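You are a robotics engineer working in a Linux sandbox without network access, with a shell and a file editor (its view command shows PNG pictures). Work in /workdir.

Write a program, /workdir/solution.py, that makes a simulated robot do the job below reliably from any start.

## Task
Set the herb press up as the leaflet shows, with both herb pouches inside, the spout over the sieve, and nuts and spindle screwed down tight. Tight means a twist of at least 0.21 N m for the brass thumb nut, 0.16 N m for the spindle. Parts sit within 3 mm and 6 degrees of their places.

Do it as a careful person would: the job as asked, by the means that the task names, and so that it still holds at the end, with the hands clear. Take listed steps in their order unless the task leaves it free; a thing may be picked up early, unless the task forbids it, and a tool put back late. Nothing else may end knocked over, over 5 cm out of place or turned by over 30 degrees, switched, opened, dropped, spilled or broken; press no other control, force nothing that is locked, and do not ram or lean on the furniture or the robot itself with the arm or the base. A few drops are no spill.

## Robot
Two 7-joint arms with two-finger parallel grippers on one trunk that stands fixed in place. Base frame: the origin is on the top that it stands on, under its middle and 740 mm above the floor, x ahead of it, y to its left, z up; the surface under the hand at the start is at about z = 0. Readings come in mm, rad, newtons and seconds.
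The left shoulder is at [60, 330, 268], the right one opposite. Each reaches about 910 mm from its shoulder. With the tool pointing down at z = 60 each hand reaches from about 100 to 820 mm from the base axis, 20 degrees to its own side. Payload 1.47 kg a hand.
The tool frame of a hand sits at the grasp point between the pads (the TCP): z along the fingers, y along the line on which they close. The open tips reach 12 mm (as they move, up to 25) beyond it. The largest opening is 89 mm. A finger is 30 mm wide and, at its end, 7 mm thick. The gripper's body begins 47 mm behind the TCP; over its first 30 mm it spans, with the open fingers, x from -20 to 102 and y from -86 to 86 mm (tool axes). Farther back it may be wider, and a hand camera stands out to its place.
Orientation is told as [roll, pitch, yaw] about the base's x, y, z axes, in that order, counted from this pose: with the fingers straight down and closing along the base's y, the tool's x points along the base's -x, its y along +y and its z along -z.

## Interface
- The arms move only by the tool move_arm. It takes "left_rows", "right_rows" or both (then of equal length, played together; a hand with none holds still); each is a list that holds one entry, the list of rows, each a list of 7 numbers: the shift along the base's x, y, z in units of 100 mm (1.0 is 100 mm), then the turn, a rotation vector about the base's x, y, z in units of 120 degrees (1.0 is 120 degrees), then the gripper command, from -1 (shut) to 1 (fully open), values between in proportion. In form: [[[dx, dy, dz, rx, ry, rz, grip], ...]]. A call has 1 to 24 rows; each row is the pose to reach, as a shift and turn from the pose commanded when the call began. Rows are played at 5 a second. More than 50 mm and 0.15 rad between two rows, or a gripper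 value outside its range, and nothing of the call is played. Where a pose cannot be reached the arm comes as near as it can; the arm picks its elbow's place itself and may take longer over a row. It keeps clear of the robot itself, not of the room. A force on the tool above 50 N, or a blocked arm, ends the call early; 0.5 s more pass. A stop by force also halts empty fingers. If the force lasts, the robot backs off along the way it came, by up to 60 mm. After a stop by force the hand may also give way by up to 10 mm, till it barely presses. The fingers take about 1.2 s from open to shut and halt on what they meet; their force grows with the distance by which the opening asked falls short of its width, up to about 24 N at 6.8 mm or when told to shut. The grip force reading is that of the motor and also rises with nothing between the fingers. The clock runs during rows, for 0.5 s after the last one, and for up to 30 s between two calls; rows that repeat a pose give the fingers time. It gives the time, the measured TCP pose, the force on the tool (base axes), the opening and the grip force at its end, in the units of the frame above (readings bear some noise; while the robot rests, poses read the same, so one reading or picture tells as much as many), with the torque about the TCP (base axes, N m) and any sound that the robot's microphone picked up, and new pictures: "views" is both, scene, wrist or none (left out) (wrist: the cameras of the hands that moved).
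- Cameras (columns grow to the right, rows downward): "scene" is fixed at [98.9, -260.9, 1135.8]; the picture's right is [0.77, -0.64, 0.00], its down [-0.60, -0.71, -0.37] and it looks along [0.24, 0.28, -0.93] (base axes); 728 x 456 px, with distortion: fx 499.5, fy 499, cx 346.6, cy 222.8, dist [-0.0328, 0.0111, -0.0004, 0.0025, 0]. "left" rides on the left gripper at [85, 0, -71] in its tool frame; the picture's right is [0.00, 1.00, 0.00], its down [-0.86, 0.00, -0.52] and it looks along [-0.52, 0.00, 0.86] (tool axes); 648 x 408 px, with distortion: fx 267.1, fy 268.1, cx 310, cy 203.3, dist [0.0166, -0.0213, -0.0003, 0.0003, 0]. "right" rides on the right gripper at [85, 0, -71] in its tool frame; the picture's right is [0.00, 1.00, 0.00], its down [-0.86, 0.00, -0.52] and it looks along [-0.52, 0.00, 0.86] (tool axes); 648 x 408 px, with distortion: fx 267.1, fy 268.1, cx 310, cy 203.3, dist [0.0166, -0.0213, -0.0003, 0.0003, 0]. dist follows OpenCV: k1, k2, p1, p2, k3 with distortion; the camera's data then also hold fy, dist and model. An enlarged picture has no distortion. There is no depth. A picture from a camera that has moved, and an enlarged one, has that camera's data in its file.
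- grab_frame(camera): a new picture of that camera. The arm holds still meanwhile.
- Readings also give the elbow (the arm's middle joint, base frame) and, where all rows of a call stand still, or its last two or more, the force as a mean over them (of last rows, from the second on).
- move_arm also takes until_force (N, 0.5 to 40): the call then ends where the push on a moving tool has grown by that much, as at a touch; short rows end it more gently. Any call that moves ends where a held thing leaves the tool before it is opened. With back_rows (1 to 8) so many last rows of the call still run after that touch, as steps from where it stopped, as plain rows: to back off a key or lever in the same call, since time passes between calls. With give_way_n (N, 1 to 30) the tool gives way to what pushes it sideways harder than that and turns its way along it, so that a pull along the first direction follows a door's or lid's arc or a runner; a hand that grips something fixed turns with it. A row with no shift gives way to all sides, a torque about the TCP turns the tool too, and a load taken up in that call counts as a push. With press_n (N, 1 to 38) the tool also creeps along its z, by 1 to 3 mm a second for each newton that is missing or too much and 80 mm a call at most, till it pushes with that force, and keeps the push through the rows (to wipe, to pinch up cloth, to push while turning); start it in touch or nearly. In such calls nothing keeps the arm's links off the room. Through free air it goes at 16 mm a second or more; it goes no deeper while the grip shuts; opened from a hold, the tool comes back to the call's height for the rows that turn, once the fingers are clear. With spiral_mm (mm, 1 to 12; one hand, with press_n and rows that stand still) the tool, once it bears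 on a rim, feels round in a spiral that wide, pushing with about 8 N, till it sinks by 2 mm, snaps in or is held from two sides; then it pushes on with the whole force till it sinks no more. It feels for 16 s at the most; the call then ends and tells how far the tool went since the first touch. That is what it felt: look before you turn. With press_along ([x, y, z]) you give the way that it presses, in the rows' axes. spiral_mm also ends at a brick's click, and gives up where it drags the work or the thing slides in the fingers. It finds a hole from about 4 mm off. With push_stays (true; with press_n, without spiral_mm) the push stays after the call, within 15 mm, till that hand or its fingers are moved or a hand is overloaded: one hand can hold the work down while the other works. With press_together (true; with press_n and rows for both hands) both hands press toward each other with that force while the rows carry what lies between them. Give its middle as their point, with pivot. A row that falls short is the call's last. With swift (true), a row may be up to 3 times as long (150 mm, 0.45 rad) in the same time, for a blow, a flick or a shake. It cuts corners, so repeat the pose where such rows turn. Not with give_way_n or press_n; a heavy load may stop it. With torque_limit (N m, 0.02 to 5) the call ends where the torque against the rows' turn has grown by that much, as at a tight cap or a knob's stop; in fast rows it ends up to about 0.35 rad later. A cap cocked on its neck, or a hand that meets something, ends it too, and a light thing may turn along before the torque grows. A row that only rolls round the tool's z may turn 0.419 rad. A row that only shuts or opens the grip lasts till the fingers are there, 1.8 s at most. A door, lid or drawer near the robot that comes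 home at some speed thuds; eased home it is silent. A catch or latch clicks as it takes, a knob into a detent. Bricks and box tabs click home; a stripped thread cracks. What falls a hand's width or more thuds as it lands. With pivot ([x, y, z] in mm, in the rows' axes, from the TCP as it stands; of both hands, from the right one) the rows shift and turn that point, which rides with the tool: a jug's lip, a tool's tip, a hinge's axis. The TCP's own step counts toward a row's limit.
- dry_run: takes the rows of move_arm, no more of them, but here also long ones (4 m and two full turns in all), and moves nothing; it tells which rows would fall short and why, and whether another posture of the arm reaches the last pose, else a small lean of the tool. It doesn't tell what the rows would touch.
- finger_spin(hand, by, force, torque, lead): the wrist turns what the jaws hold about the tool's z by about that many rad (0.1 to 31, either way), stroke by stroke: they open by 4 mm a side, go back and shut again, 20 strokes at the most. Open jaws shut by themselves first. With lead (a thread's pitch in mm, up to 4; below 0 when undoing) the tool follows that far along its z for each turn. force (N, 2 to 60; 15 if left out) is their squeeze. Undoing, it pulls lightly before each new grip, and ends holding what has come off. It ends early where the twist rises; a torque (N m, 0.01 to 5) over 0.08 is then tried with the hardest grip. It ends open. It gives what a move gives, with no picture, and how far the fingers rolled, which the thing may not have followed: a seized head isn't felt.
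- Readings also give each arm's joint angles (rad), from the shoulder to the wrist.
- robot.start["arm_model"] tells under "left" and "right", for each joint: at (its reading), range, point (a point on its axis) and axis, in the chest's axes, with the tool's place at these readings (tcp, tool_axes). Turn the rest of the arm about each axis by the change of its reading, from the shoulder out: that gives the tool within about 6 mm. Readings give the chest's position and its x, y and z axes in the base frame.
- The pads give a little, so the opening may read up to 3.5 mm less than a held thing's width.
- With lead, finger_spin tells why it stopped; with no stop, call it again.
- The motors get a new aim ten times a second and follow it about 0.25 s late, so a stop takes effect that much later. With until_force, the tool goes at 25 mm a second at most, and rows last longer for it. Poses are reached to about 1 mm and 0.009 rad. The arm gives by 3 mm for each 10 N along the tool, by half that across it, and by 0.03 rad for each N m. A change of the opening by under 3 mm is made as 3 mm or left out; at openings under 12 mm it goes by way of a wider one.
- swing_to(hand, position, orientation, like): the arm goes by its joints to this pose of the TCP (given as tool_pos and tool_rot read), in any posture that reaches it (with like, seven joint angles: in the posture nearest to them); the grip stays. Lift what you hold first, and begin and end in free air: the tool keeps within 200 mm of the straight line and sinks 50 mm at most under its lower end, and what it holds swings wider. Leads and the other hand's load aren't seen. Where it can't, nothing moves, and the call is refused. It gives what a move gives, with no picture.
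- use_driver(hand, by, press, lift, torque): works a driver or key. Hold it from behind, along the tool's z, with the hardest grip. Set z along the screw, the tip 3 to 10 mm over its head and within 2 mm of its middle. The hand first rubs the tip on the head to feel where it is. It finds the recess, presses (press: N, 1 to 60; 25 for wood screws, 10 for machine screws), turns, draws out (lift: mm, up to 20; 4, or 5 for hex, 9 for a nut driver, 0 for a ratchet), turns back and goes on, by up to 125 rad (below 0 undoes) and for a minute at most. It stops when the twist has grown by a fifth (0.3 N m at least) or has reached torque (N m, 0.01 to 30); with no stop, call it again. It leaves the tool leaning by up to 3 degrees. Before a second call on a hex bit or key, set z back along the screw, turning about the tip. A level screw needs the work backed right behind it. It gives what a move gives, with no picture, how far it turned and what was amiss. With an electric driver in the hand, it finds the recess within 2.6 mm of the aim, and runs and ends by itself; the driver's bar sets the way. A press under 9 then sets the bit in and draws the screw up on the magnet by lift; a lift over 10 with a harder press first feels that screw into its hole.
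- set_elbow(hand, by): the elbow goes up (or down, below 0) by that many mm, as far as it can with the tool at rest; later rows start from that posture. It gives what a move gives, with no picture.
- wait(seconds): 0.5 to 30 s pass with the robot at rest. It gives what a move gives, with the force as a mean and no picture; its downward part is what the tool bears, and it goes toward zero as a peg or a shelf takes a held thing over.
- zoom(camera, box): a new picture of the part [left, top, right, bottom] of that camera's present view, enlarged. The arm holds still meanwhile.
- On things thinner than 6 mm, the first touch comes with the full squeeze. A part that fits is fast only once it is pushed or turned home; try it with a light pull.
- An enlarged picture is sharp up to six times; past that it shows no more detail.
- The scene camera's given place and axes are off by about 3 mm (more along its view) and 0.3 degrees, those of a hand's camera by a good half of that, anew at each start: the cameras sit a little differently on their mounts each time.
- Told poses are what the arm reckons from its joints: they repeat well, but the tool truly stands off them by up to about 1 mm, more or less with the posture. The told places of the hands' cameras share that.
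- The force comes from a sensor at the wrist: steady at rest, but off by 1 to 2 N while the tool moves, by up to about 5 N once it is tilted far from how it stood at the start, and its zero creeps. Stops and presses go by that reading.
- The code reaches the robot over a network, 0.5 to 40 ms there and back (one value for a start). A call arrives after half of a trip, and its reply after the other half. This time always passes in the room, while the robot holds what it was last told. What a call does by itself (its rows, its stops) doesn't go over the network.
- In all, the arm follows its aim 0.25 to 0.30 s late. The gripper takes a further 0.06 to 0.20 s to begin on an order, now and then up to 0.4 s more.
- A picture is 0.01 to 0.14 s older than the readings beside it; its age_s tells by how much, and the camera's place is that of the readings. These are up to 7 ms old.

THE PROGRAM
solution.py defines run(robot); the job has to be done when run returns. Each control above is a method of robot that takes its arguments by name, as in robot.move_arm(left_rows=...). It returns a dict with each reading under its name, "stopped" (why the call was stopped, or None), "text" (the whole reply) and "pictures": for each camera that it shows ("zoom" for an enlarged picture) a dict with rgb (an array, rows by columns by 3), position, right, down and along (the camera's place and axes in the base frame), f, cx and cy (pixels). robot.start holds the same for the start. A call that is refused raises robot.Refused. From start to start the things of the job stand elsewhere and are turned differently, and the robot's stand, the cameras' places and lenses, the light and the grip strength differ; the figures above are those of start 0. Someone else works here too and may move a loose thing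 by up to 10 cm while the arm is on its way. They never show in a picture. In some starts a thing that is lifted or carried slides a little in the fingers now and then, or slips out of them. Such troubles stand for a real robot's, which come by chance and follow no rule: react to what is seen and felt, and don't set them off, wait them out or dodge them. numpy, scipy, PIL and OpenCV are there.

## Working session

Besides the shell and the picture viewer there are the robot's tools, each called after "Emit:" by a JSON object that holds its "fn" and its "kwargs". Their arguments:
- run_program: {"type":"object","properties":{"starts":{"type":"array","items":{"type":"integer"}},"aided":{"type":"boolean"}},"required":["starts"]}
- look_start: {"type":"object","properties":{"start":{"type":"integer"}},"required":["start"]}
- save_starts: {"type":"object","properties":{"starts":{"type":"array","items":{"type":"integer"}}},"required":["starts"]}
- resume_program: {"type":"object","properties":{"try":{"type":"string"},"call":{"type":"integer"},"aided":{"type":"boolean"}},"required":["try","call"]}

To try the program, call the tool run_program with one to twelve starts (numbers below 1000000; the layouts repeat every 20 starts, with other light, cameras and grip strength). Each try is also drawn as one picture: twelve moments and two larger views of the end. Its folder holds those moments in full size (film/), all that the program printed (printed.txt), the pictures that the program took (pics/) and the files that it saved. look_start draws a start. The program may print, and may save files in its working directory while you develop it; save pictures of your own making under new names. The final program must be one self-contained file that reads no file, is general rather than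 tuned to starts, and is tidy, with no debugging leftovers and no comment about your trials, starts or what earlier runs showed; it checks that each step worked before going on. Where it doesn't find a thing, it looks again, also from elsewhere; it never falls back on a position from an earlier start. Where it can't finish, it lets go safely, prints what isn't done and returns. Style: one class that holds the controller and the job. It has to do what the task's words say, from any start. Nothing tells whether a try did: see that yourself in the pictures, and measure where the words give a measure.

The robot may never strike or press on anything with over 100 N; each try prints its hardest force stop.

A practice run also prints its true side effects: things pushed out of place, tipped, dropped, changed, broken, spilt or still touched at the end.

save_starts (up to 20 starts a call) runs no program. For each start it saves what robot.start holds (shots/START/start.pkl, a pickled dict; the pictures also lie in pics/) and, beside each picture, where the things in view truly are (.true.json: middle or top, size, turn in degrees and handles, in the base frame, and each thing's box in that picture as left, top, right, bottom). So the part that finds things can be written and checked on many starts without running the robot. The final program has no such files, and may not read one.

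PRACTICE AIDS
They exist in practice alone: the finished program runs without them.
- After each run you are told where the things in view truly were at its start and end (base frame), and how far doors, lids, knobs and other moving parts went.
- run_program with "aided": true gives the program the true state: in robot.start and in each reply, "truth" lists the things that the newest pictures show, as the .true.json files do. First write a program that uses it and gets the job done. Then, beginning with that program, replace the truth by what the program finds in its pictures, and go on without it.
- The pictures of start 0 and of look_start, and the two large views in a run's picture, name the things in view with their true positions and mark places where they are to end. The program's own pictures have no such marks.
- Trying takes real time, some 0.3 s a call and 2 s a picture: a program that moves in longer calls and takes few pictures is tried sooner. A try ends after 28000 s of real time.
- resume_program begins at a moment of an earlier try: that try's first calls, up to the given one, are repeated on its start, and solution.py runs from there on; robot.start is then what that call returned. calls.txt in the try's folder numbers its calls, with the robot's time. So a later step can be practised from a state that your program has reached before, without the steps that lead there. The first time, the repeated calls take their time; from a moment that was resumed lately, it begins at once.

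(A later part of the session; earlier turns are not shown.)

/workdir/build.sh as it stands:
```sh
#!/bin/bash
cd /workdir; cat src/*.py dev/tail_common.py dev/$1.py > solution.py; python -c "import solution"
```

```bash
cd /workdir && cat src/30_survey.py src/40_sight.py src/14_steps.py
```

```text
    # ------------------------------------------------------------------ looking

    def note(self, name, place):
        self.places[name], self.last_seen[name] = place, apply(place, SHAPES[kind_of(name)].middle)
        self.solids[name] = placed(place, SHAPES[kind_of(name)].solids)

    def forget(self, name):
        self.places.pop(name, None)
        self.solids.pop(name, None)

    def screens(self, *but):
        """All known solids but those of the named things."""
        return [solid for name, solids in self.solids.items() if name not in but for solid in solids]

    def snap(self, hand, window):
        """A shot of that window of the hand camera's view."""
        picture = self.call("zoom", camera=hand, box=[round(float(v)) for v in window])["pictures"]["zoom"]
        shot = make_shot(picture, self.mount[hand])
        shot.hand, shot.tool = hand, shot.told @ np.linalg.inv(self.lens[hand].seat)
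        shot.screens = placed(shot.tool, hand_solids(self.opening(hand))[:-2])
        self.keep("snap", shot, picture)
        return shot

    def look(self, hand, points, margin=14):
        """A shot that is filled by the points, with a margin in mm."""
        lens = self.lens[hand]
        view = Rec(camera=self.tool(hand) @ lens.seat, focal=lens.focal, centre=lens.centre)
        pixels = project(view, (points[:, None] + margin * np.vstack([np.eye(3), -np.eye(3)])).reshape(-1, 3))
        low, high = pixels.min(0).clip(0, lens.size), pixels.max(0).clip(0, lens.size)
        finest = lens.focal / np.linalg.norm(points.mean(0) - view.camera[:3, 3]) / 3.5     # 3.5 pixels a mm
        size = lens.size * np.clip(((high - low) / lens.size).max(), min(max(finest, 0.25), 1), 1)
        corner = ((low + high - size) / 2).clip(0, lens.size - size)
        return self.snap(hand, [*corner, *(corner + size)])

    def overview(self, hand, y, near, jitter=0.0):
        """Two wide shots from high above, of the bench near the robot or of its far part."""
        x, z, pitch = (320, 350, 0.55) if near else (360, 380, 0.0)
        origin = np.array([x, y, z]) + jitter * self.rng.uniform(-1, 1, 3) * [1, 1, 0]
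        routes = [[pose(yawed(a) @ turn([0, pitch, 0]) @ DOWNWARD, origin)] for a in np.linspace(-0.45, 0.45, 7)]
        self.solids["anything"] = [box((100, 700), (-700, 700), (0, 165))]
        options = self.rate(hand, routes, self.opening(hand), alone=True)
        try:
            require(options, "no posture")
            self.go(hand, options[0].joints)
        except RuntimeError:
            return []
        finally:
            del self.solids["anything"]
        width, height = self.lens[hand].size
        return [self.snap(hand, [left * width, 0, (left + 0.57) * width, 0.64 * height]) for left in (0, 0.43)]

    def overviews(self, jitter=0.0):
        sides = {"right": -230, "left": self.places["frame"][1, 3] + 270}
        return [shot for near in (False, True) for hand in sides for shot in self.overview(hand, sides[hand], near, jitter)]

    def find(self, shots, names, least=0.5):
        """Find the named things in the shots, the surest first. Gives the names that are still missing."""
        for name in names:
            self.forget(name)
        screens, bench = self.screens(), grid((380, 720, 0), 3) + [380, 40, 0]
        block = bench[distance_to(self.solids["block"][0], bench) < 1] if "block" in self.solids else bench[:0]
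        for solid in screens:
            bench = bench[distance_to(solid, bench + 5 * UP) > 10]
        found = [sighting for kind in dict.fromkeys(map(kind_of, names))
                 for rests, spots in ((SHAPES[kind].rests, bench), (SHAPES[kind].perches, block))
                 for rest in rests for shot in shots for sighting in sightings(shot, kind, rest, spots, screens)]
        missing = list(names)
        while found := [s for s in found if s.score > least and s.kind in map(kind_of, missing)]:
            best = max(found, key=lambda sighting: sighting.score)
            name = next(name for name in missing if kind_of(name) == best.kind)
            self.note(name, best.place)
            self.trace("found", name, best.place[:3, 3], round(best.score, 2))
            missing.remove(name)
            found = [s for s in found if s is not best and not overlaps(s, best.kind, best.place)]
        return missing

    def find_fixture(self, shots, kind):
        """Find the leaflet or the block, which stand to the right of the press. False if no shot shows it."""
        shape, screens, results = SHAPES[kind], self.screens(kind), []
        guess = apply(self.places["frame"], FIXTURES[kind].near)
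        for shot in shots:
            if in_view(shot, guess[None]).all():
                place = search(shot, shape, [pose(yawed(a), guess) for a in np.arange(-0.14, 0.15, 0.02)],
                               FIXTURES[kind].reach, 3, screens)
                place = fit([shot], shape, place, (4, 4, 0.5, 0.002, 0.002, 0.03), screens)
                score, share = judge(shot, shape, place, screens)
                results.append((score * min(1, 2 * share), place))
        score, place = max(results, key=lambda result: result[0], default=(0, None))
        if score > 0.5:
            self.trace("found", kind, place[:3, 3], round(score, 2))
            self.note(kind, place)
        return score > 0.5

    def calibrate(self, hand):
        """Learn the camera's seat on the hand from shots of the frame with the wrist rolled three ways."""
        frame, shape, screens = self.places["frame"], SHAPES["frame"], self.screens("frame")
        routes = [[frame @ pose(yawed(a) @ DOWNWARD, (-15, 0, 250))] for a in np.arange(0, 6.2, 0.8)]
        options = self.rate(hand, routes, self.opening(hand), alone=True)
        require(options, f"the {hand} arm cannot reach the press")
        joints, shots = options[0].joints[0].copy(), []
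        for roll in np.array([2.1, 0, -2.1]) * np.copysign(1, self.joints(hand)[6]):
            joints[6] = roll
            self.go(hand, joints[None])
            shots.append(self.look(hand, apply(frame, shape.bounds[shape.bounds[:, 2] < 70]), 4))
        guesses = [shifted(frame, z * UP) for z in np.arange(-9, 10, 1.5)]
        seen = [fit([shot], shape, search(shot, shape, guesses, (12, 12, 0), 1.5, screens),
                    (3, 3, 3, 0.01, 0.01, 0.02), screens) for shot in shots]
        rates = np.vstack([np.hstack([np.eye(3)[:, :2], -shot.camera[:3, :3]]) for shot in shots])
        x, y, *offset = np.linalg.lstsq(rates, np.concatenate([place[:3, 3] for place in seen]), rcond=None)[0]
        frame = pose(yawed(np.mean([heading(place) for place in seen])), (x, y, 0))
        for shot in shots:
            shot.camera = shot.camera @ pose(np.eye(3), offset)
        for _ in range(2):
            frame = fit(shots, shape, frame, (3, 3, 0.2, 0.002, 0.002, 0.01), screens, (2, 2, 2, 0.005, 0.005, 0.005))
        scores = [judge(shot, shape, frame, screens)[0] for shot in shots]
        self.trace("calibrated", hand, frame[:3, 3], turn_between(np.eye(3), frame[:3, :3]) * 57.3, np.round(scores, 2))
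        [self.keep("calib", shot, [("frame", frame)]) for shot in shots]
        require(np.mean(scores) > 0.6, f"the {hand} camera does not make out the frame")
        self.mount[hand] = np.linalg.inv(shots[0].told) @ shots[0].camera
        self.trace("mount", self.mount[hand][:3, 3], turn_between(np.eye(3), self.mount[hand][:3, :3]) * 57.3)
        self.note("frame", pose(yawed(heading(frame)), frame[:3, 3] * [1, 1, 0]))

    def survey(self):
        """Find the press and what stands round it, calibrate both cameras on it, and find the parts."""
        shots = []
        self.solids["room"] = [box((-2000, 2000), (480, 1200), (0, 2000))]
        for hand, y in (("right", -230), ("right", -60), ("left", 200)):
            shots += self.overview(hand, y, near=False)
            if not self.find(shots[-2:], ["frame"], 0.55):
                break
        require("frame" in self.places, "the press frame was not found")
        self.solids["room"] = placed(self.places["frame"], ROOM)
        shots += self.overview("right", -230, near=True)
        for near in (False, True):
            shots += self.overview("left", self.places["frame"][1, 3] + 270, near)
        for kind in FIXTURES:
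            found = self.find_fixture(shots, kind) or self.find_fixture(self.overviews(60), kind)
            require(found, f"the {kind} was not found")
        for hand in HANDS:
            self.persist(self.calibrate, hand)
        for shot in shots:
            shot.camera = shot.told @ self.mount[shot.hand]
        self.find_fixture(shots, "block")
        if self.find(shots, list(STEPS)):
            self.find(shots + self.overviews(70), list(STEPS))

    # ------------------------------------------------------------------ close looks

    def sight(self, shot, name, guesses, reach, spread, screens, pivot=None):
        """The place of a thing that the shot shows near one of the guesses, and how well it shows there."""
        shape = SHAPES[kind_of(name)]
        place = search(shot, shape, guesses, (reach, reach, 0), reach / 7, screens)
        spread = (*spread[:5], spread[5] if shape.turns else 1e-4)
        place = fit([shot], shape, place, spread, screens, pivot=pivot)
        self.keep("sight", shot, [(name, place)])
        return place, judge(shot, shape, place, screens)[0]

    def sight_base(self, shot, base, screens):
        """Where the shot shows the frame or the block. What is in the press is noted as moving with the frame."""
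        known = self.places[base]
        seen, score = self.sight(shot, base, [known], 3.5 if base == "frame" else 7, (1.5, 1.5, 0.7, 0.002, 0.002, 0.01),
                                 screens + self.screens(base))
        self.trace("  ", base, seen[:3, 3] - known[:3, 3], round(score, 2))
        if score < 0.5:
            return known
        moved = at(*seen[:2, 3], 0, heading(seen)) @ np.linalg.inv(known)
        for name in [base] + (self.in_press if base == "frame" else []):
            self.note(name, moved @ self.places[name])
        return seen

    def sight_part(self, shot, name):
        """Where the shot shows a loose part that was known before, or None."""
        known, screens = self.places[name], self.screens(name)
        if name != "spindle":
            tilt = 0.05 if lean(known) > 0.03 else 0.003
            place, score = self.sight(shot, name, [known], 8.4, (3, 3, 1, tilt, tilt, 0.06), screens)
        elif lean(known) < 0.3:
            hole = apply(self.sight_base(shot, "block", []), 17 * UP)
            guesses = [at(*hole[:2], 4, heading(known) + a) for a in np.arange(-0.5, 0.55, 0.1)]
            place = search(shot, SHAPES[name], guesses, (8, 8, 0), 1, screens)
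            slant = turn(np.cross(UP, place[:3, 3] - hole) / 66)
            guess = pose(slant, hole - slant @ hole) @ at(*hole[:2], 4, heading(place))
            place, score = self.sight(shot, name, [guess], 0.7, (0.4, 0.4, 0.7, 0.05, 0.05, 0.1), screens, hole)
        else:
            knob = at(*apply(known, 79 * UP))
            guesses = [knob @ at(0, 0, 0, yaw) @ np.linalg.inv(knob) @ known @ at(0, 0, 0, roll)
                       for yaw in np.arange(-0.12, 0.13, 0.04) for roll in (0, -0.26, 0.26, 0.52)]
            place, score = self.sight(shot, name, guesses, 7, (3, 3, 1.5, 0.1, 0.1, 0.1), screens)
        self.trace("   seen", place[:3, 3], place[:3, 3] - known[:3, 3], round(lean(place), 3), round(score, 2))
        return place if score > 0.5 else None

    def sight_load(self, shot):
        """Where the shot shows the held part: as it was gripped, unless it has slid or swung in the fingers."""
        held, spread = self.held, (1.5, 1.5, 1.2, 0.03, 0.03, 0.03)
        rolls = np.arange(-0.5, 0.55, 0.1) if held.name == "spindle" else [0]
        place, score = self.sight(shot, held.name, [shot.tool @ held.place @ at(0, 0, 0, a) for a in rolls], 2.1, spread, [])
        pads = shot.tool @ raised(12)
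        slid = [shifted(pads @ pose(turn([0, swing, 0]), (0, 0, 0)) @ np.linalg.inv(pads) @ place, -sunk * UP)
                for swing in np.arange(-0.3, 0.31, 0.05) for sunk in range(-3, 13, 3)]
        other, other_score = self.sight(shot, held.name, slid, 5.6, spread, [])
        self.trace("   alternative", round(score, 2), round(other_score, 2), (other - place)[:3, 3]) if other_score > score + 0.03 else None
        if other_score > score + 0.1:
            place, score = other, other_score
        change = np.linalg.inv(shot.tool) @ place
        self.trace("   load", change[:3, 3] - held.place[:3, 3], turn_between(held.place[:3, :3], change[:3, :3]) * 57.3, round(score, 2))
        require(score > 0.42, "it does not show in the fingers")
        held.place = change
        self.load[held.hand] = placed(change, SHAPES[kind_of(held.name)].solids)
        return place

    def seat_of(self, name):
        """A part's place in the press, centred on the part that takes it."""
        step = STEPS[name]
        seat = self.places["frame"] @ step.seat
        if step.support in self.in_press:
            seat[:2, 3] = self.places[step.support][:2, 3]
        return seat

    def sight_seated(self, hand, name, heights, reach, spread):
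        """Look for a part at these heights over its seat and note it there. False if it does not show."""
        shape = SHAPES[kind_of(name)]
        self.note(name, self.seat_of(name))
        shot = self.look(hand, np.vstack([apply(self.places[name] @ raised(z), shape.bounds) for z in heights]
                                         + [apply(self.places["frame"], ring(50, 65)[0])]), 8)
        error = raised(self.sight_base(shot, "frame", [])[2, 3])
        seat, screens = error @ self.seat_of(name), self.screens(name)
        if kind_of(name) == "pouch":
            top = apply(seat, shape.patch[0])
            yellow = sample(shot.colour, project(shot, top)[None])[0, in_view(shot, top, screens), 2] > 0.14
            self.trace("   seated", name, yellow.sum(), len(yellow))
            return len(yellow) > 10 and yellow.mean() > 0.8
        rolls = np.arange(0, 1, 0.13) if name == "spindle" else [0]
        seen, score = self.sight(shot, name, [seat @ at(0, 0, z, a) for z in heights for a in rolls], reach, spread, screens)
        self.note(name, np.linalg.inv(error) @ seen)
        self.trace("   seated", name, self.off_seat(name)[:3, 3], turn_between(np.eye(3), self.off_seat(name)[:3, :3]) * 57.3, round(score, 2))
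        return score > 0.42

    def sight_screwed(self, hand, name):
        """How high a part stands over its seat on its thread."""
        heights = np.arange(-4 * STEPS[name].thread.bears, STEPS[name].drop + 6, 1.5)
        for attempt in range(3):
            hand = self.hover_seat(name) if attempt else hand
            if self.sight_seated(hand, name, heights, 0.7, (0.4, 0.4, 2, 0.02, 0.02, 0.1)):
                return self.off_seat(name)[2, 3]
        return None

    def off_seat(self, name):
        return np.linalg.inv(self.places["frame"] @ STEPS[name].seat) @ self.places[name]

    def hover(self, spot, heights):
        """Bring whichever hand suits over a spot. Gives that hand."""
        routes = [[pose(yawed(a) @ turn([0, tilt, 0]) @ DOWNWARD, (*spot[:2], z))]
                  for a in np.arange(0, 6.2, 0.5) for z in heights for tilt in (0, 0.3)]
        options = [option for hand in HANDS for option in self.rate(hand, routes, self.opening(hand), alone=True)[:1]]
        require(options, "no arm reaches over it")
        option = min(options, key=lambda option: option.cost)
        self.go(option.hand, option.joints)
        return option.hand

    def hover_seat(self, name):
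        seat = self.seat_of(name)[:3, 3]
        return self.hover(seat + self.rng.uniform(-25, 25, 3), (max(seat[2] + 130, 240),))

    def look_for(self, name):
        """Find a part again: from over the spot where it was, else all over the bench."""
        if name in self.last_seen:
            spot = self.last_seen.pop(name) * [1, 1, 0]
            if not self.find([self.look(self.hover(spot, (240, 290)), spot[None], 140)], [name], 0.62):
                return
        loose = [other for other in STEPS if other not in self.in_press]
        for jitter in (20, 90):
            if name not in self.find(self.overviews(jitter), loose):
                return
        raise RuntimeError("it was not found")


def at(x, y, z, yaw=0.0):
    return pose(yawed(yaw), (x, y, z))


def twists(count):
    return [at(0, 0, 0, 2 * np.pi * k / count) for k in range(count)]


# How parts are held: the width between the fingers, how far over the part's foot their tips stay, by how much
# they open to let go, and in how many ways round its axis the part is the same to them.
HOLDS = {kind: Rec(width=width, tip=tip, release=release, twists=twists(count))
         for kind, (width, tip, release, count) in {
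             "beaker": (44, 17, 11, 18), "sieve": (46.8, 10.5, 11, 18), "pan": (5, 10, 11, 1),
             "disc": (49, 4, 4.5, 18), "sleeve": (58, 38, 11, 18), "pouch": (46.2, 9, 11, 18),
             "plunger": (22, 19, 11, 18), "crossbar": (28, 2.5, 11, 2), "nut": (29.4, 4.5, 11, 18),
             "spindle": (46, 71, 14, 6)}.items()}


# Where the spindle is held when it does not stand in a hole: height on its axis, width and depth of the grip.
KNOB, NECK = (79, 50, 10), (49, 11, 8)


def upright_grasps(kind, tilts=(0.0,)):
    """Grasps on a part that stands upright, with the tool leaning by the tilts about the closing line."""
    hold, grasps = HOLDS[kind], []
    if kind == "pan":
        spots = [at(0, 0, 0, a) @ at(0, side, 0) for a in np.arange(0, 6.2, np.pi / 8) for side in (44, -44)]
        spots = [spot for spot in spots if spot[0, 3] < 30]
    else:
        spots = [at(0, 0, 0, np.pi / 2 if kind == "crossbar" else 0)]
    for spot, tilt in itertools.product(spots, tilts):
        corner = 0 if kind == "pan" else np.clip(45 * tilt, -9, 9)     # leaning fingers grip near their lower corner
        edge = pose(turn([0, tilt, 0]), (hold.tip + (15 - abs(corner)) * abs(np.sin(tilt))) * UP)
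        tool = spot @ edge @ pose(DOWNWARD, (-corner, 0, tip_reach(hold.width)))
        grasps.append(Rec(tool=tool, width=hold.width, cost=6 * abs(tilt)))
    return grasps


def slant_grasps(height, width, depth, slants):
    """Grasps across a round part at a height of its axis, the fingers pointing by the slants away from its foot."""
    return [Rec(tool=pose(turn([0, side * slant, 0]), height * UP) @ pose(DOWNWARD, (tip_reach(width) - depth) * UP),
                width=width, cost=1.0 * rank) for rank, slant in enumerate(slants) for side in (1, -1)]


def from_above(tool, width):
    """Whether a grip at this pose points down rather than sideways and keeps the finger tips off the bench."""
    return lean(tool) > 2 and tool[2, 3] + tool[2, 2] * tip_reach(width) - 15 * abs(tool[2, 0]) > 1


def twists_of(kind, place):
    """The turns about its axis in which a part can be gripped: a lying one only with the fingers side by side."""
    if abs(place[2, 2]) > 0.7:
        return HOLDS[kind].twists
    return [at(0, 0, 0, np.arctan2(place[2, 1], place[2, 0]) + half) for half in (0, np.pi)]


def make_step(seat, mouth, slack, support, ways=18, drop=0.0, aside=0.0, base="frame", thread=None):
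    """Where a part goes, from the base, in so many ways round its axis.

    Its foot meets the support at the height of the mouth. It is let go drop over its seat, or up to slack higher.
    While its seat is sighted it waits aside by so much.
    """
    return Rec(seat=seat, seats=[seat @ twist for twist in twists(ways)], depth=mouth - seat[2, 3] - drop,
               slack=slack, support=support, drop=drop, aside=aside, base=base, thread=thread)


# A thread's pitch, the twist to tighten it with, and from what height over its seat the part may begin to bear.
NUT_THREAD = Rec(pitch=1.25, torque=0.28, bears=0.8)
SPINDLE_THREAD = Rec(pitch=4.0, torque=0.23, bears=3.0)

# Sideways shifts with which a part is tried on its seat.
PECKS = [np.zeros(3)] + [yawed(k * np.pi / 3)[0] for k in (0, 3, 1, 4, 2, 5)]
HOVER = 24.0
STEPS = {
    "beaker": make_step(at(BEAKER_X, 0, 14.5), 18, 1.8, "frame", aside=-15),
    "sieve": make_step(at(BEAKER_X, 0, 41), 50.5, 3, "beaker", aside=-15),
    "pan": make_step(at(0, 0, 65.8, np.pi), 69, 1.8, "frame", ways=1),
    "disc": make_step(at(0, 0, 69.2), 75.5, 1.8, "pan", drop=2.6),
    "sleeve": make_step(at(0, 0, 70.3), 78.5, 2.5, "disc"),
    "pouch 1": make_step(at(0, 0, 78.6), 132.3, 2, "sleeve", drop=47),
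    "pouch 2": make_step(at(0, 0, 98.6), 132.3, 2, "sleeve", drop=27),
    "plunger": make_step(at(0, 0, 118.6), 132.3, 5, "sleeve"),
    "crossbar": make_step(at(0, 0, 165), 190, 2.5, "frame", ways=2, aside=45),
    "nut 1": make_step(at(0, -POST_Y, 181), 190, 3, "frame", drop=7, thread=NUT_THREAD),
    "nut 2": make_step(at(0, POST_Y, 181), 190, 3, "frame", drop=7, thread=NUT_THREAD),
    "spindle": make_step(at(0, 0, 156), 183, 6, "crossbar", drop=21, thread=SPINDLE_THREAD),
}
INTO_HOLE = make_step(at(0, 0, 4), 30, 8, "block", base="block")
```

```bash
cd /workdir && cat src/10_vision.py src/12_shapes.py dev/tail_common.py dev/t_job.py
```

```text
# ---------------------------------------------------------------------- models and pictures

def strokes(points, directions):
    """Edge points, each with a second point a little farther along the edge."""
    return np.stack([points, points + 0.1 * directions / np.linalg.norm(directions, axis=-1, keepdims=True)])


def ring(radius, z, x=0, y=0, lobes=0.0):
    angles = np.linspace(0, 2 * np.pi, int(np.clip(2.6 * radius, 14, 90)), endpoint=False) + [[0], [1e-3]]
    radii = radius + lobes * np.cos(6 * angles)
    points = np.stack([x + radii * np.cos(angles), y + radii * np.sin(angles), np.full_like(angles, z)], -1)
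    return strokes(points[0], points[1] - points[0])


def line(start, end):
    span = np.subtract(end, start)
    count = int(np.clip(np.linalg.norm(span) / 3, 2, 30))
    return strokes(start + span * ((np.arange(count) + 0.5) / count)[:, None], span)


def rectangle(xs, ys, z):
    corners = [(xs[0], ys[0], z), (xs[1], ys[0], z), (xs[1], ys[1], z), (xs[0], ys[1], z)]
    return np.hstack([line(corners[i - 1], corners[i]) for i in range(4)])


def chord(start, ray, radius):
    """Where rays enter and leave an endless cylinder about the z axis."""
    a, b = (ray[:, :2] ** 2).sum(1) + 1e-12, (start[:, :2] * ray[:, :2]).sum(1)
    square = b * b - a * ((start[:, :2] ** 2).sum(1) - radius ** 2)
    half = np.where(square > 0, np.sqrt(np.abs(square)) / a, -np.inf)
    return -b / a - half, -b / a + half


def hidden(solids, points, eye, grow):
    """Which points the solids, grown by so much, hide from the eye."""
    result = np.zeros(len(points), bool)
    for solid in solids:
        start, ray = (points - solid.frame[:3, 3]) @ solid.frame[:3, :3], (eye - points) @ solid.frame[:3, :3]
        half = solid.half + grow
        cuts = (np.array([-half, half])[:, None] - start) / (ray + 1e-12)
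        near, far = np.maximum(cuts.min(0).max(1), 0), np.minimum(cuts.max(0).min(1), 1)
        if solid.round:
            first, last = chord(start, ray, half[0])
            near, far = np.maximum(near, first), np.minimum(far, last)
        if solid.bore:
            first, last = chord(start, ray, solid.bore - grow)
            far[(first <= near) & (last >= far)] = -1
        result |= near < far
    return result


def camera_pose(picture):
    axes = np.array([picture[key] for key in ("right", "down", "along")]).T
    return pose(Rotation.from_matrix(axes).as_matrix(), picture["position"])


def make_shot(picture, mount):
    """A picture with its camera, its colours (brightness, red, yellow) and the directions of its edges."""
    rgb = picture["rgb"].astype(np.float32)
    image = cv2.GaussianBlur(np.log(rgb + 25), (0, 0), 0.9)
    colour = np.log(cv2.GaussianBlur(rgb, (0, 0), 0.8) + 10) @ np.float32([[1 / 3, 1, 0], [1 / 3, -1, 1], [1 / 3, 0, -1]])
    grey = (np.abs(colour[..., 1]) < 0.17) & (np.abs(colour[..., 2] - 0.05) < 0.22) & (colour[..., 0] > 4.2)
    colour -= np.median(colour[grey][::7], axis=0) if grey.sum() > 1000 else np.float32([5, 0, 0.05])
    gx, gy = (cv2.Sobel(image, cv2.CV_32F, *order, scale=1 / 8) for order in ((1, 0), (0, 1)))
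    power = (gx * gx + gy * gy).sum(2)
    field = np.dstack([(gx * gx - gy * gy).sum(2), 2 * (gx * gy).sum(2)])
    soft = sum((cv2.GaussianBlur(slope, (0, 0), 3) ** 2).sum(2) for slope in (gx, gy))
    sharp = (power - soft).clip(0) / (power + 5 * np.median(power) + 6e-5)
    field *= (sharp / (power + 1e-9))[..., None]
    areas = [(-2 * colour[..., 0] - 0.9).clip(0, 1), cv2.GaussianBlur((np.sqrt(power) / 0.12).clip(0, 1) * sharp, (0, 0), 1.2)]
    told = camera_pose(picture)
    return Rec(told=told, camera=told @ mount, focal=picture["f"], centre=np.array([picture["cx"], picture["cy"]]),
               size=np.array(image.shape[1::-1]), image=image, colour=colour, field=field, areas=areas)


def project(shot, points):
    local = (points - shot.camera[:3, 3]) @ shot.camera[:3, :3]
    return local[..., :2] / np.maximum(local[..., 2:], 1e-3) * shot.focal + shot.centre


def in_view(shot, points, screens=()):
    pixels = project(shot, points)
    seen = ((pixels > 2) & (pixels < shot.size - 3)).all(1)
    seen[seen] = ~hidden([*shot.screens, *screens], points[seen], shot.camera[:3, 3], 0.8)
    return seen


def sample(image, pixels):
    """Values of the image at a table of pixels."""
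    return np.concatenate([cv2.remap(image, part, None, cv2.INTER_LINEAR)
                           for part in np.array_split(pixels.astype(np.float32), len(pixels) // 30000 + 1)])


def visible_edges(shot, shape, place, screens=()):
    """The shape's edges that show in the picture, and what share they are of those that face the camera."""
    eye = apply(np.linalg.inv(place), shot.camera[:3, 3])
    edges = list(shape.edges)
    for solid in shape.sides:
        x, y, _ = apply(np.linalg.inv(solid.frame), eye)
        radius, _, half = solid.half
        for sign in (1, -1) if np.hypot(x, y) > radius else ():
            angle = np.arctan2(y, x) + sign * np.arccos(radius / np.hypot(x, y))
            x0, y0 = radius * np.cos(angle), radius * np.sin(angle)
            edges.append(apply(solid.frame, line((x0, y0, -half), (x0, y0, half))))
    edges = np.hstack(edges)
    edges = edges[:, ~hidden(shape.solids, edges[0], eye, -0.35)]
    seen = in_view(shot, apply(place, edges[0]), screens)
    return edges[:, seen], seen.mean()


def edge_score(shot, edges, shifts, blur=0.0):
    """How well the picture's edges follow these (-1 to 1), for each shift of them; blur is in mm."""
    first, second = project(shot, edges)
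    angle = 2 * np.arctan2(*(second - first).T[::-1])
    spread = blur * shot.focal / np.linalg.norm(edges[0].mean(0) - shot.camera[:3, 3])
    field = cv2.GaussianBlur(shot.field, (0, 0), spread) if spread > 1 else shot.field
    values = sample(field, project(shot, edges[0] + shifts[:, None]))
    return -(values[..., 0] * np.cos(angle) + values[..., 1] * np.sin(angle)).mean(1)


def colour_score(shot, shape, points):
    """How well the picture has the shape's colour (0 to 1) at each row of points."""
    values = sample(shot.colour, project(shot, points))
    outside = np.maximum(shape.colour[0] - values, values - shape.colour[1]).clip(0) / [0.2, 0.05, 0.08]
    return np.exp(-(outside ** 2).sum(2)).mean(1)


def area_score(shot, shape, place, shifts, screens):
    """How dark and how ribbed the picture is where the shape is so (0 to 1), for each shift."""
    total = np.zeros(len(shifts))
    for image, (points, covers) in zip(shot.areas, shape.areas):
        points = apply(place, points)
        seen = in_view(shot, points, [*screens, *placed(place, covers)])
        values = sample(image, project(shot, points + shifts[:, None]))
        total += np.where(seen, values, 0.5).mean(1) / 2
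    return total


def grid(reach, step):
    """Shifts along x, y and z within the given reach for each."""
    ticks = [np.arange(-(r // step), r // step + 1) * step for r in reach]
    return np.stack(np.meshgrid(*ticks, indexing="ij"), -1).reshape(-1, 3)


def search(shot, shape, places, reach, step, screens=()):
    """The best of the places, each tried all over a grid."""
    shifts, best, best_score = grid(reach, step), places[0], -np.inf
    for place in places:
        edges, _ = visible_edges(shot, shape, place, screens)
        if edges.shape[1] > 10:
            scores = edge_score(shot, apply(place, edges), shifts, step / 3)
            scores += area_score(shot, shape, place, shifts, screens)
            if scores.max() > best_score:
                best, best_score = shifted(place, shifts[scores.argmax()]), scores.max()
    return best


def nearest_edges(shot, edges, reach):
    """For each edge point: its normal in the picture, how far off the picture's edge lies and if there is one."""
    first, second = project(shot, edges)
    along = (second - first) / np.linalg.norm(second - first, axis=1, keepdims=True).clip(1e-9)
    normal = along[:, ::-1] * [1, -1]
    ticks = np.arange(-reach - 1, reach + 1.1, 0.5)
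    across = first[:, None] + ticks[:, None] * normal[:, None]
    profile = sum(sample(shot.image, across + side * along[:, None]) for side in (-1.5, 0, 1.5)) / 3
    slope = np.linalg.norm(profile[:, 2:] - profile[:, :-2], axis=2)
    before, middle, after, ticks = slope[:, :-2], slope[:, 1:-1], slope[:, 2:], ticks[2:-2]
    worth = ((middle >= before) & (middle > after)) * np.minimum(middle, 0.08) * np.exp(-1.4 * (ticks / reach) ** 2)
    pick = np.arange(len(first)), worth.argmax(1)
    bend = np.minimum(before[pick] - 2 * middle[pick] + after[pick], -1e-9)
    found = (worth[pick] > 0) & (middle[pick] > 0.016)
    return normal, np.where(found, ticks[pick[1]] + 0.25 * (before[pick] - after[pick]) / bend, 0), found


def fit(shots, shape, place, spread, screens=(), mount_spread=(1e-4,) * 6, pivot=None):
    """Fit the shape's place to the pictures' edges; spread is how far it may be off: x, y, z, turns about the pivot.

    With mount_spread the camera's seat on the hand is fitted as well, and the shots' cameras follow it.
    """
    middle = apply(place, shape.middle) if pivot is None else pivot
    prior = 1 / np.array([*spread, *mount_spread]) ** 2
    start, cameras, change = place, [shot.camera for shot in shots], np.zeros(12)
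    for reach in (5, 3.5, 2.5, 2, 1.5):
        rates, misses = [np.zeros((0, 12))], [np.zeros(0)]
        for shot in shots:
            edges = apply(place, visible_edges(shot, shape, place, screens)[0])
            if edges.shape[1]:
                normal, offset, found = nearest_edges(shot, edges, reach)
                local = apply(np.linalg.inv(shot.camera), edges[0])
                push = np.column_stack([normal, -(normal * local[:, :2]).sum(1) / local[:, 2]])
                push *= shot.focal / local[:, 2:]
                world = push @ shot.camera[:3, :3].T
                rates.append(np.hstack([world, np.cross(edges[0] - middle, world), -push, -np.cross(local, push)])[found])
                misses.append(offset[found])
        rates, misses, step = np.vstack(rates), np.concatenate(misses), np.zeros(12)
        for _ in range(6):
            weights = 0.3 / (1 + ((misses - rates @ step) / (reach / 2.5)) ** 2) ** 2
            step = np.linalg.solve(rates.T @ (rates * weights[:, None]) + np.diag(prior),
                                   rates.T @ (weights * misses) - prior * change)
        change += step
        axes = turn(change[3:6])
        place = pose(axes, middle + change[:3] - axes @ middle) @ start
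        for shot, camera in zip(shots, cameras):
            shot.camera = camera @ pose(turn(change[9:]), change[6:9])
    return place


def judge(shot, shape, place, screens=()):
    """How well the picture bears out the shape at that place (0 to 1), and how much of it is in view."""
    edges, share = visible_edges(shot, shape, place, screens)
    if edges.shape[1] < 12:
        return 0.0, 0.0
    edges = apply(place, edges)
    still = np.zeros((1, 3))
    score = np.sqrt(nearest_edges(shot, edges, 1.5)[2].mean() * edge_score(shot, edges, still)[0].clip(0))
    if shape.areas:
        score = (score + area_score(shot, shape, place, still, screens)[0]) / 1.8
    return float(score), share


def make_shape(solids, edges, sides=None, colour=None, patch=None, turns=0, rests=(np.eye(4),), perches=(),
               areas=(), middle=None):
    """A thing's model, standing upright on the origin.

    solids hide and obstruct; edges, and the outlines of the round sides, are what pictures show of it;
    areas, if given, are points that look dark and points that look ribbed, each with what may cover them.
    Its colour shows along the patch. It looks the same after each whole turn / turns (0: after any turn).
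    rests are the ways it lies on the bench, perches those on the wooden block.
    """
    bounds = np.vstack([surface_points(solid, 10) for solid in solids])
    return Rec(solids=solids, edges=edges, sides=[s for s in solids if s.round] if sides is None else sides,
               colour=np.array(colour, float), patch=patch, turns=turns, rests=rests, perches=perches, areas=areas,
               middle=(bounds.min(0) + bounds.max(0)) / 2 if middle is None else middle, bounds=bounds)


# Lowest and highest brightness, redness and yellowness, against the bench.
GREY = (-0.5, -0.08, -0.13), (0.8, 0.04, 0.04)
WHITE = (-0.05, -0.06, -0.10), (1.2, 0.05, 0.04)
BLACK = (-2.5, -0.10, -0.16), (-0.68, 0.05, 0.04)
RED = (-1.1, 0.45, -0.15), (0.2, 1.6, 0.25)
OLIVE = (-0.65, 0.06, 0.20), (0.05, 0.13, 0.36)
BRASS = (-0.8, 0.10, 0.55), (0.7, 0.32, 1.3)
GREEN = (-1.0, -0.55, 0.02), (-0.1, -0.22, 0.20)

POST_Y, BEAKER_X = 68.0, -79.4
SPOUT = pose(turn([0, np.pi / 2 + 0.19, 0]), [46, 0, 10])
LUGS = [pose(yawed(np.pi / 6 + k * np.pi / 3), [0, 0, 0]) for k in range(6)]
LOBES = [cylinder(5, (71.5, 86.5), 20.8 * np.cos(k * np.pi / 3), 20.8 * np.sin(k * np.pi / 3)) for k in range(6)]
SHANK = cylinder(5.5, (2, 71.5))
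BOARD = pose(turn([0, 0.484, 0]), [0, 0, 0])

# What to keep clear of, from the press: the back wall, the left wall, the display stand and its steps.
ROOM = [box((353, 900), (-2000, 2000), (0, 2000)), box((-2000, 900), (600, 1200), (0, 2000)),
        box((-130, 110), (-1500, -488), (0, 22)), box((80, 110), (-1500, -488), (0, 90)),
        box((-130, 110), (-1500, -545), (0, 160))]

FIXTURES = {"leaflet": Rec(near=(150, -270, 0), reach=(60, 90, 0)), "block": Rec(near=(90, -290, 0), reach=(45, 45, 0))}


def lying(tilt, height):
    """The spindle on its side with the middle of its knob over the origin and its tip toward x."""
    axes = turn([0, -tilt, 0]) @ yawed(np.pi / 2)
    return pose(axes, height * UP - axes @ (79 * UP))


def raised(height):
    return pose(np.eye(3), height * UP)


SHAPES = {
    "frame": make_shape(
        [box((-110, 55), (-88, 88), (0, 12)), cylinder(47.3, (12, 64.5)), cylinder(52, (57, 69), bore=48),
         cylinder(27, (12, 18), x=BEAKER_X, bore=24),
         *(cylinder(radius, zs, y=y) for y in (POST_Y, -POST_Y) for radius, zs in ((8, (12, 165)), (3.8, (165, 190))))],
        [ring(52.1, 68.9), ring(48.4, 68.9), ring(47.2, 64.9), rectangle((-110, 55), (-88, 88), 12),
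         ring(27, 17.8, x=BEAKER_X), ring(24.1, 17.6, x=BEAKER_X), ring(23.1, 14.1, x=BEAKER_X),
         *(ring(radius, z, y=y) for y in (POST_Y, -POST_Y) for radius, z in ((8, 165), (3, 190)))],
        sides=[cylinder(radius, zs, y=y) for y in (POST_Y, -POST_Y) for radius, zs in ((8, (30, 165)), (3.8, (167, 188)))],
        colour=GREEN, patch=ring(40, 64), turns=1),
    "block": make_shape(
        [box((-20, 20), (-25, 125), (0, 30))],
        [ring(7, 30), *(rectangle((-20, 20), (-25, 125), z) for z in (0, 29.5)),
         *(line((x, y, 0), (x, y, 30)) for x in (-20, 20) for y in (-25, 125))]),
    "leaflet": make_shape(
        [box((0, 3), (-210, 210), (0, 300), BOARD), box((60, 200), (-210, 210), (0, 110))],
        [apply(BOARD, line((0, y0, z0), (0, y1, z1))) for y0, z0, y1, z1 in
         ((-210, 3.5, 0, 3.5), (0, 3.5, 210, 3.5), (-210, 3, -210, 150), (210, 3, 210, 150),
          (-84, 14, -84, 85), (-157, 14, -157, 85), (-84, 85, -157, 85))]),
    "beaker": make_shape(
        [cylinder(22, (0, 36), bore=19.3)], [ring(22, 36), ring(19.3, 36), ring(22, 2)],
        colour=WHITE, patch=ring(20.6, 36)),
    "sieve": make_shape(
        [cylinder(23.4, (9, 21), bore=20.8), cylinder(20.8, (9, 12), bore=15.4), cylinder(18, (0, 9), bore=15.4)],
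        [ring(23.4, 21), ring(20.8, 21), ring(23.4, 9.9), ring(15.4, 12)], sides=[cylinder(23.4, (9, 21))],
        colour=RED, patch=ring(22, 21)),
    "pan": make_shape(
        [cylinder(46, (0, 24), bore=43.25), cylinder(43.25, (0, 3)), cylinder(4, (0, 31), frame=SPOUT)],
        [ring(45.95, 24), ring(43.3, 24), ring(46, 0.5), ring(2.9, 9.3), apply(SPOUT, ring(4, 31)),
         *(apply(lug, rectangle((31, 34), (-3.5, 3.5), 8.2)) for lug in LUGS)],
        sides=[cylinder(46, (0, 24))] + 3 * [cylinder(4, (2, 31), frame=SPOUT)],
        colour=GREY, patch=ring(44.6, 24), turns=1),
    "disc": make_shape(
        [cylinder(24.5, (0, 9), bore=3.6)], [ring(24.4, 8.8), ring(24.45, 1), ring(3.6, 8.9)],
        colour=BLACK, patch=ring(21, 9)),
    "sleeve": make_shape(
        [cylinder(29, (0, 62), bore=25.9)], [ring(29, 62), ring(25.9, 62), ring(29, 0.2)],
        colour=GREY, patch=ring(27.3, 62)),
    "pouch": make_shape(
        [cylinder(23.1, (2, 17.5))], [ring(22.9, 17.5), ring(22.9, 2)], colour=OLIVE, patch=ring(18, 20)),
    "plunger": make_shape(
        [cylinder(25, (0, 7.5)), cylinder(11, (7.5, 36))], [ring(25, 7.5), ring(25, 0.8), ring(10.3, 36)],
        colour=WHITE, patch=ring(20, 7.5)),
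    "crossbar": make_shape(
        [box((-14, 14), (-85, 85), (0, 16))],
        [ring(12.1, 16), ring(6.35, 16), rectangle((-14, 14), (-85, 85), 16), rectangle((-14, 14), (-85, 85), 0),
         ring(4.5, 16, y=POST_Y), ring(4.5, 16, y=-POST_Y)],
        colour=GREEN, patch=ring(15, 16), turns=2),
    "nut": make_shape(
        [cylinder(14.7, (5, 16), bore=4.35), cylinder(8, (0, 5))], [ring(14.35, 15.8), ring(14.7, 5.2), ring(4.35, 16)],
        sides=[cylinder(14.7, (5, 15))], colour=BRASS, patch=ring(11, 16), perches=(raised(30),)),
    "spindle": make_shape(
        [SHANK, cylinder(21.3, (71.5, 86.5)), *LOBES], [ring(23.4, 86.5, lobes=2.2), ring(23.6, 71.2, lobes=2.2)] + 2 * [ring(5.3, 1)],
        sides=[SHANK, *LOBES], colour=BLACK, patch=ring(6, 79), turns=1,
        areas=((np.vstack([ring(21.5, z, lobes=2)[0, ::2] for z in (71, 87)]), []),
               (line((0, 0, 0), (0, 0, 56))[0], [cylinder(23, (70, 88))])),
        rests=(lying(np.pi / 2, 22.5), pose(DOWNWARD, 86.5 * UP)), perches=(raised(4),), middle=79 * UP),
}


def sightings(shot, kind, rest, spots, screens, most=4):
    """Where the picture shows something like this kind of thing, resting so on one of the spots."""
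    shape, found, upright = SHAPES[kind], [], abs(rest[2, 2]) > 0.9
    patch = apply(rest, shape.patch[0, ::len(shape.patch[0]) // 12])
    spots = spots[in_view(shot, spots + patch.mean(0))]
    for points, least in ((patch[::3], 0.2), (patch, 0.5)):
        scores = colour_score(shot, shape, points + spots[:, None]) if len(spots) else np.zeros(0)
        spots, scores = spots[scores > least], scores[scores > least]
    if len(spots) and kind != "spindle":
        rims = edge_score(shot, apply(rest, shape.edges[0][:, ::2]), spots, 1.2)
        spots, scores = spots[rims > 0.15], (scores + rims)[rims > 0.15]
    for _ in range(most):
        if not len(spots):
            break
        gaps = np.linalg.norm(spots - spots[scores.argmax()], axis=1)
        spot = spots[(gaps < 22) & (scores > scores.max() - 0.12)].mean(0)
        spots, scores = spots[gaps > 30], scores[gaps > 30]
        if not in_view(shot, patch + spot, screens).any():
            continue
        near = [solid for solid in screens if hidden([solid], spot[None], shot.camera[:3, 3], 130)[0]]
        place = shifted(rest, spot)
        if shape.turns:
            angles = np.arange(0, 2 * np.pi / (6 if upright and kind == "spindle" else shape.turns), 0.09)
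            reach = 12 if kind == "spindle" else 3
            place = search(shot, shape, [pose(yawed(a), spot) @ rest for a in angles], (reach, reach, 0), 3,
                           near if shape.areas else ())
        place = search(shot, shape, [place], (6, 6, 0), 1.5, near)
        tilt = 0.1 if kind == "spindle" else 0.002
        place = fit([shot], shape, place, (5, 5, 0.7, tilt, tilt, 0.1 if shape.turns else 1e-4), near)
        score, share = judge(shot, shape, place, near)
        tint = colour_score(shot, shape, apply(place, shape.patch[:1]))[0]
        if share > 0.5:
            found.append(Rec(kind=kind, place=place, eye=shot.camera[:3, 3],
                             score=score * min(1, 0.5 + 0.7 * tint) * (0.6 + 0.4 * share)))
    return found


def overlaps(sighting, kind, place):
    """Whether the sighting lay inside a thing of that kind at that place, or mostly on it as its camera saw it."""
    rays = apply(sighting.place, SHAPES[sighting.kind].patch[0]) - sighting.eye
    ground = sighting.eye - rays * sighting.eye[2] / rays[:, 2:]
    solids = [Rec(**{**vars(solid), "bore": 0}) for solid in placed(place, SHAPES[kind].solids)]
    middle = apply(sighting.place, SHAPES[sighting.kind].middle) * [1, 1, 0] + (place[2, 3] + 3) * UP
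    return hidden(solids, ground, sighting.eye, 3).mean() > 0.5 or min(distance_to(s, middle) for s in solids) < 5


def kind_of(name):
    return name.split()[0]




# ---- dev only
import time, pickle, json, traceback
np.set_printoptions(precision=2, suppress=True, linewidth=200)
T0=time.time()
def dump(name,obj): pickle.dump(obj,open(name+'.pkl','wb'))
KEPT=[]; LOG=[]
def _trace(self,*a):
    a=list(a)
    if a and isinstance(a[-1],dict): a[-1]=str(a[-1].get('stopped'))[:160]
    LOG.append(f"{self.reading['t']:.0f} "+' '.join(str(x) for x in a))
    open('log.txt','a').write(LOG[-1]+'\n')
def _keep(self,tag,shot,what):
    if tag=='snap':
        shot.index=len(KEPT)
        KEPT.append(dict(pic=what,tool=shot.tool,w=self.opening(shot.hand),hand=shot.hand,mount=self.mount[shot.hand].copy(),items=[],t=self.reading['t'],places=dict(self.places),held=self.held and dict(vars(self.held),place=self.held.place.copy())))
        _trace(self,'  [shot',shot.index,']')
    else:
        KEPT[shot.index]['items']+=what; KEPT[shot.index]['mount']=np.linalg.inv(shot.told)@shot.camera
HerbPress.trace=_trace; HerbPress.keep=_keep
def save_state(self,tag):
    dump('state_'+tag,dict({k:v for k,v in vars(self).items() if k!='robot'},reading={k:v for k,v in self.reading.items() if k!='pictures'}))
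def probe(self,hand,name):
    """turn in small steps and read the twist"""
    self.set_opening(hand,0); self.call('wait',seconds=0.5); out=[(self.opening(hand),self.reading[hand+'_moment'][2])]; z0=self.reading[hand+'_moment'][2]
    for k in range(8):
        self.play(hand,[((0,0,0),(0,0,-0.012))]*3); out.append(round(self.reading[hand+'_moment'][2],3))
        if abs(self.reading[hand+'_moment'][2])>0.32: break
    self.trace('   probe',out,self.force(hand))
HerbPress.probe=probe
_install=HerbPress.install
def install(self,name):
    save_state(self,name); return _install(self,name)
HerbPress.install=install
_tighten=HerbPress.tighten
def tighten(self,name):
    save_state(self,'tighten '+name); return _tighten(self,name)
HerbPress.tighten=tighten
def run(robot):
    self=HerbPress(robot)
    try: self.run()
    except Exception as e: print(traceback.format_exc()[-500:])
    dump('kept',KEPT); print('real',round(time.time()-T0))
```

```bash
cd /workdir && ./build.sh t_job && cat dev/t_plan.py dev/lg.sh dev/an13.py dev/fake.py
```

```text
# offline: is there a plan for every part in every layout?
import sys,pickle,time; sys.path.insert(0,'/workdir'); sys.path.insert(0,'/workdir/dev')
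from solution import *
from data import truth
class R: pass
def setup(n):
    r=R(); r.start=pickle.load(open(f'/workdir/shots/{n}/start.pkl','rb')); self=HerbPress(r); cnt={}
    self.trace=lambda *a:None
    for t in truth(n):
        k=t['kind']; c=t['c']; name=k
        if k in('pouch','nut'): cnt[k]=cnt.get(k,0)+1; name=f'{k} {cnt[k]}'
        if k=='spindle':
            if t['tilt']<20: P=at(c[0],c[1],4)
            else:
                a=SPY(t); P=at(c[0]-35*np.cos(a),c[1]-35*np.sin(a),0,a)@lying(np.pi/2,22.5)
        elif k=='crossbar': P=at(c[0],c[1],0,t['yaw']+np.pi/2)
        elif k=='leaflet': P=at(c[0]-96,c[1],0,t['yaw']+np.pi/2)
        else: P=at(c[0],c[1],30 if k=='nut' else 0,t['yaw'])
        self.note(name,P)
    F=self.places['frame']; self.solids['room']=placed(F,ROOM); self.note('block',F@at(89.5,-290,0))
    # a robot that only swings
    def call(name,**a):
        assert name=='swing_to'; h=a['hand']; self.reading=dict(self.reading); self.reading[h+'_joint angles']=a['like']; self.reading[h+'_tool_pos']=a['position']; self.reading[h+'_tool_rot']=a['orientation']; self.swings+=1
        return {'stopped':None}
    self.call=call; self.swings=0
    return self
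SPY=lambda t:t['yaw']+np.pi/2
def walk(self,name,take,put):
    h=take.hand; self.go(h,np.vstack([take.joints,put.joints])); self.reading=dict(self.reading); self.reading[h+'_grip_width']=take.grasp.width
    self.forget(name); self.load[h]=placed(np.linalg.inv(take.grasp.tool),SHAPES[kind_of(name)].solids)
    try: self.travel(h,put.joints[0])
    finally:
        self.load[h]=None; self.note(name,self.places.get(put.step.base,np.eye(4))@put.seat)
        self.reading[h+'_grip_width']=take.grasp.width+11
        j=self.solve(h,shifted(put.route[-1],(min(put.step.depth,15)+45)*UP)[None],put.joints[-1:])[0][0]; self.reading[h+'_joint angles']=j
if __name__=='__main__':
  for n in map(int,sys.argv[1:]):
    self=setup(n); out=[]; t0=time.time()
    for name in STEPS:
        if name not in self.places: out.append(name+' ?'); continue
        for _ in range(4):
            plans=self.plans_ahead(name); was=self.last_seen[name][:2].round()
            plan = plans[0] if plans and plans[0][0].gap > 8 else self.plan_relocation(name) or next(iter(plans), None)
            if not plan: out.append(f'{name} NONE {was}'); break
            t,p=plan; txt=f'{t.hand[0]}{t.gap:.0f}/{p.gap:.0f}'
            if p.step.base is None: out.append(f'[MOVE {name} {was} {txt} tilt {np.pi-lean(t.route[0]):.2f} w{t.grasp.width:.0f}+{t.spare} to {p.seat[:2,3].round()}]')
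            elif p.step is INTO_HOLE: out.append(f'STAND {txt} {np.pi-lean(t.route[0]):.1f}')
            elif t.gap<15: out.append(f'{name} {txt}')
            try: walk(self,name,t,p)
            except RuntimeError as e: out.append(f'!!{name}: {e}'); self.note(name,self.places.get(p.step.base,np.eye(4))@p.seat)
            if p.step is STEPS[name]: break
        self.note(name,self.places['frame']@STEPS[name].seat); self.in_press.append(name)
    print(n,round(time.time()-t0),'s',self.swings,'swings',' '.join(out),flush=True)
#!/bin/bash
# lg.sh run from-pattern [count]
sed -n "/$2/,\$p" /workdir/runs/$1/log.txt | sed 's/the force on the tool changed by as much.*/touch/; s/call move_arm stopped in //; s/ \+/ /g' | awk '/\[shot/{printf "%s ", $3; next}{print}' | cut -c1-${4:-260} | head -${3:-100}
exec(open('/workdir/dev/t_plan.py').read().split("if __name__")[0])
def why(self,hand,q):
    o=self.opening(hand); L=self.load[hand]; allg=self.clearance(hand,q[None],o,L)[0]; S=self.solids; r={}
    self.solids={}; r['robot']=self.clearance(hand,q[None],o,L)[0]; r['alone']=self.clearance(hand,q[None],o,L,alone=True)[0]
    for k in S:
        self.solids={k:S[k]}; g=self.clearance(hand,q[None],o,L,alone=True)[0]
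        if g<min(r['alone'],20): r[k]=g
    self.solids=S; return {k:round(v) for k,v in r.items()}
fw=HerbPress.find_way
def find_way(self,hand,goal):
    try: return fw(self,hand,goal)
    except RuntimeError as e:
        print('   ',e,'\n      from',self.joints(hand),self.links(hand,self.joints(hand)[None])[0,8,:3,3].round(),why(self,hand,self.joints(hand)),'\n      to',goal,self.links(hand,goal[None])[0,8,:3,3].round(),why(self,hand,goal),'other',self.joints(OTHER[hand]),self.links(OTHER[hand],self.joints(OTHER[hand])[None])[0,8,:3,3].round()); raise
HerbPress.find_way=find_way
for n in map(int,sys.argv[1:]):
    self=setup(n); print(n)
    try:
      for name in STEPS:
        for _ in range(4):
            plans=self.plans_ahead(name)
            t,p = plans[0] if plans and plans[0][0].gap > 8 else self.plan_relocation(name) or next(iter(plans), None)
            walk(self,name,t,p)
            if p.step is STEPS[name]: break
        self.in_press.append(name)
    except RuntimeError as e: print('  ',name,e)
import pickle,sys,numpy as np
sys.path.insert(0,'/workdir')
import solution as S
from scipy.spatial.transform import Rotation
import json
def truth(n):
    T={}
    for c in ('scene','left','right'):
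        for t in json.load(open(f'/workdir/shots/{n%20}/pics/000_{c}.true.json'))['things']: T[(t['name'],tuple(t['centre']))]=t
    extra={8:[('red sieve',125,175,11)],9:[],11:[('white plunger',129,-216,18)]}
    return list(T.values())+[dict(name=e[0],centre=list(e[1:]),yaw=0,tilt=0) for e in extra.get(n%20,[])]
class Fake:
    class Refused(Exception): pass
    def __init__(s,n):
        s.start=pickle.load(open(f'/workdir/shots/{n}/start.pkl','rb')); s.start['truth']=truth(n); s.r=dict(s.start)
    def swing_to(s,hand,position,orientation,like):
        s.r=dict(s.r); s.r[hand+'_tool_pos']=position; s.r[hand+'_tool_rot']=orientation; s.r[hand+'_joint angles']=like; return s.r
    def wait(s,seconds): return s.r
    def zoom(s,camera,box): return dict(pictures=dict(zoom=None))
if __name__=='__main__':
    S.dump=lambda *a:None
    for n in map(int,sys.argv[1:]): S.run(Fake(n))
```

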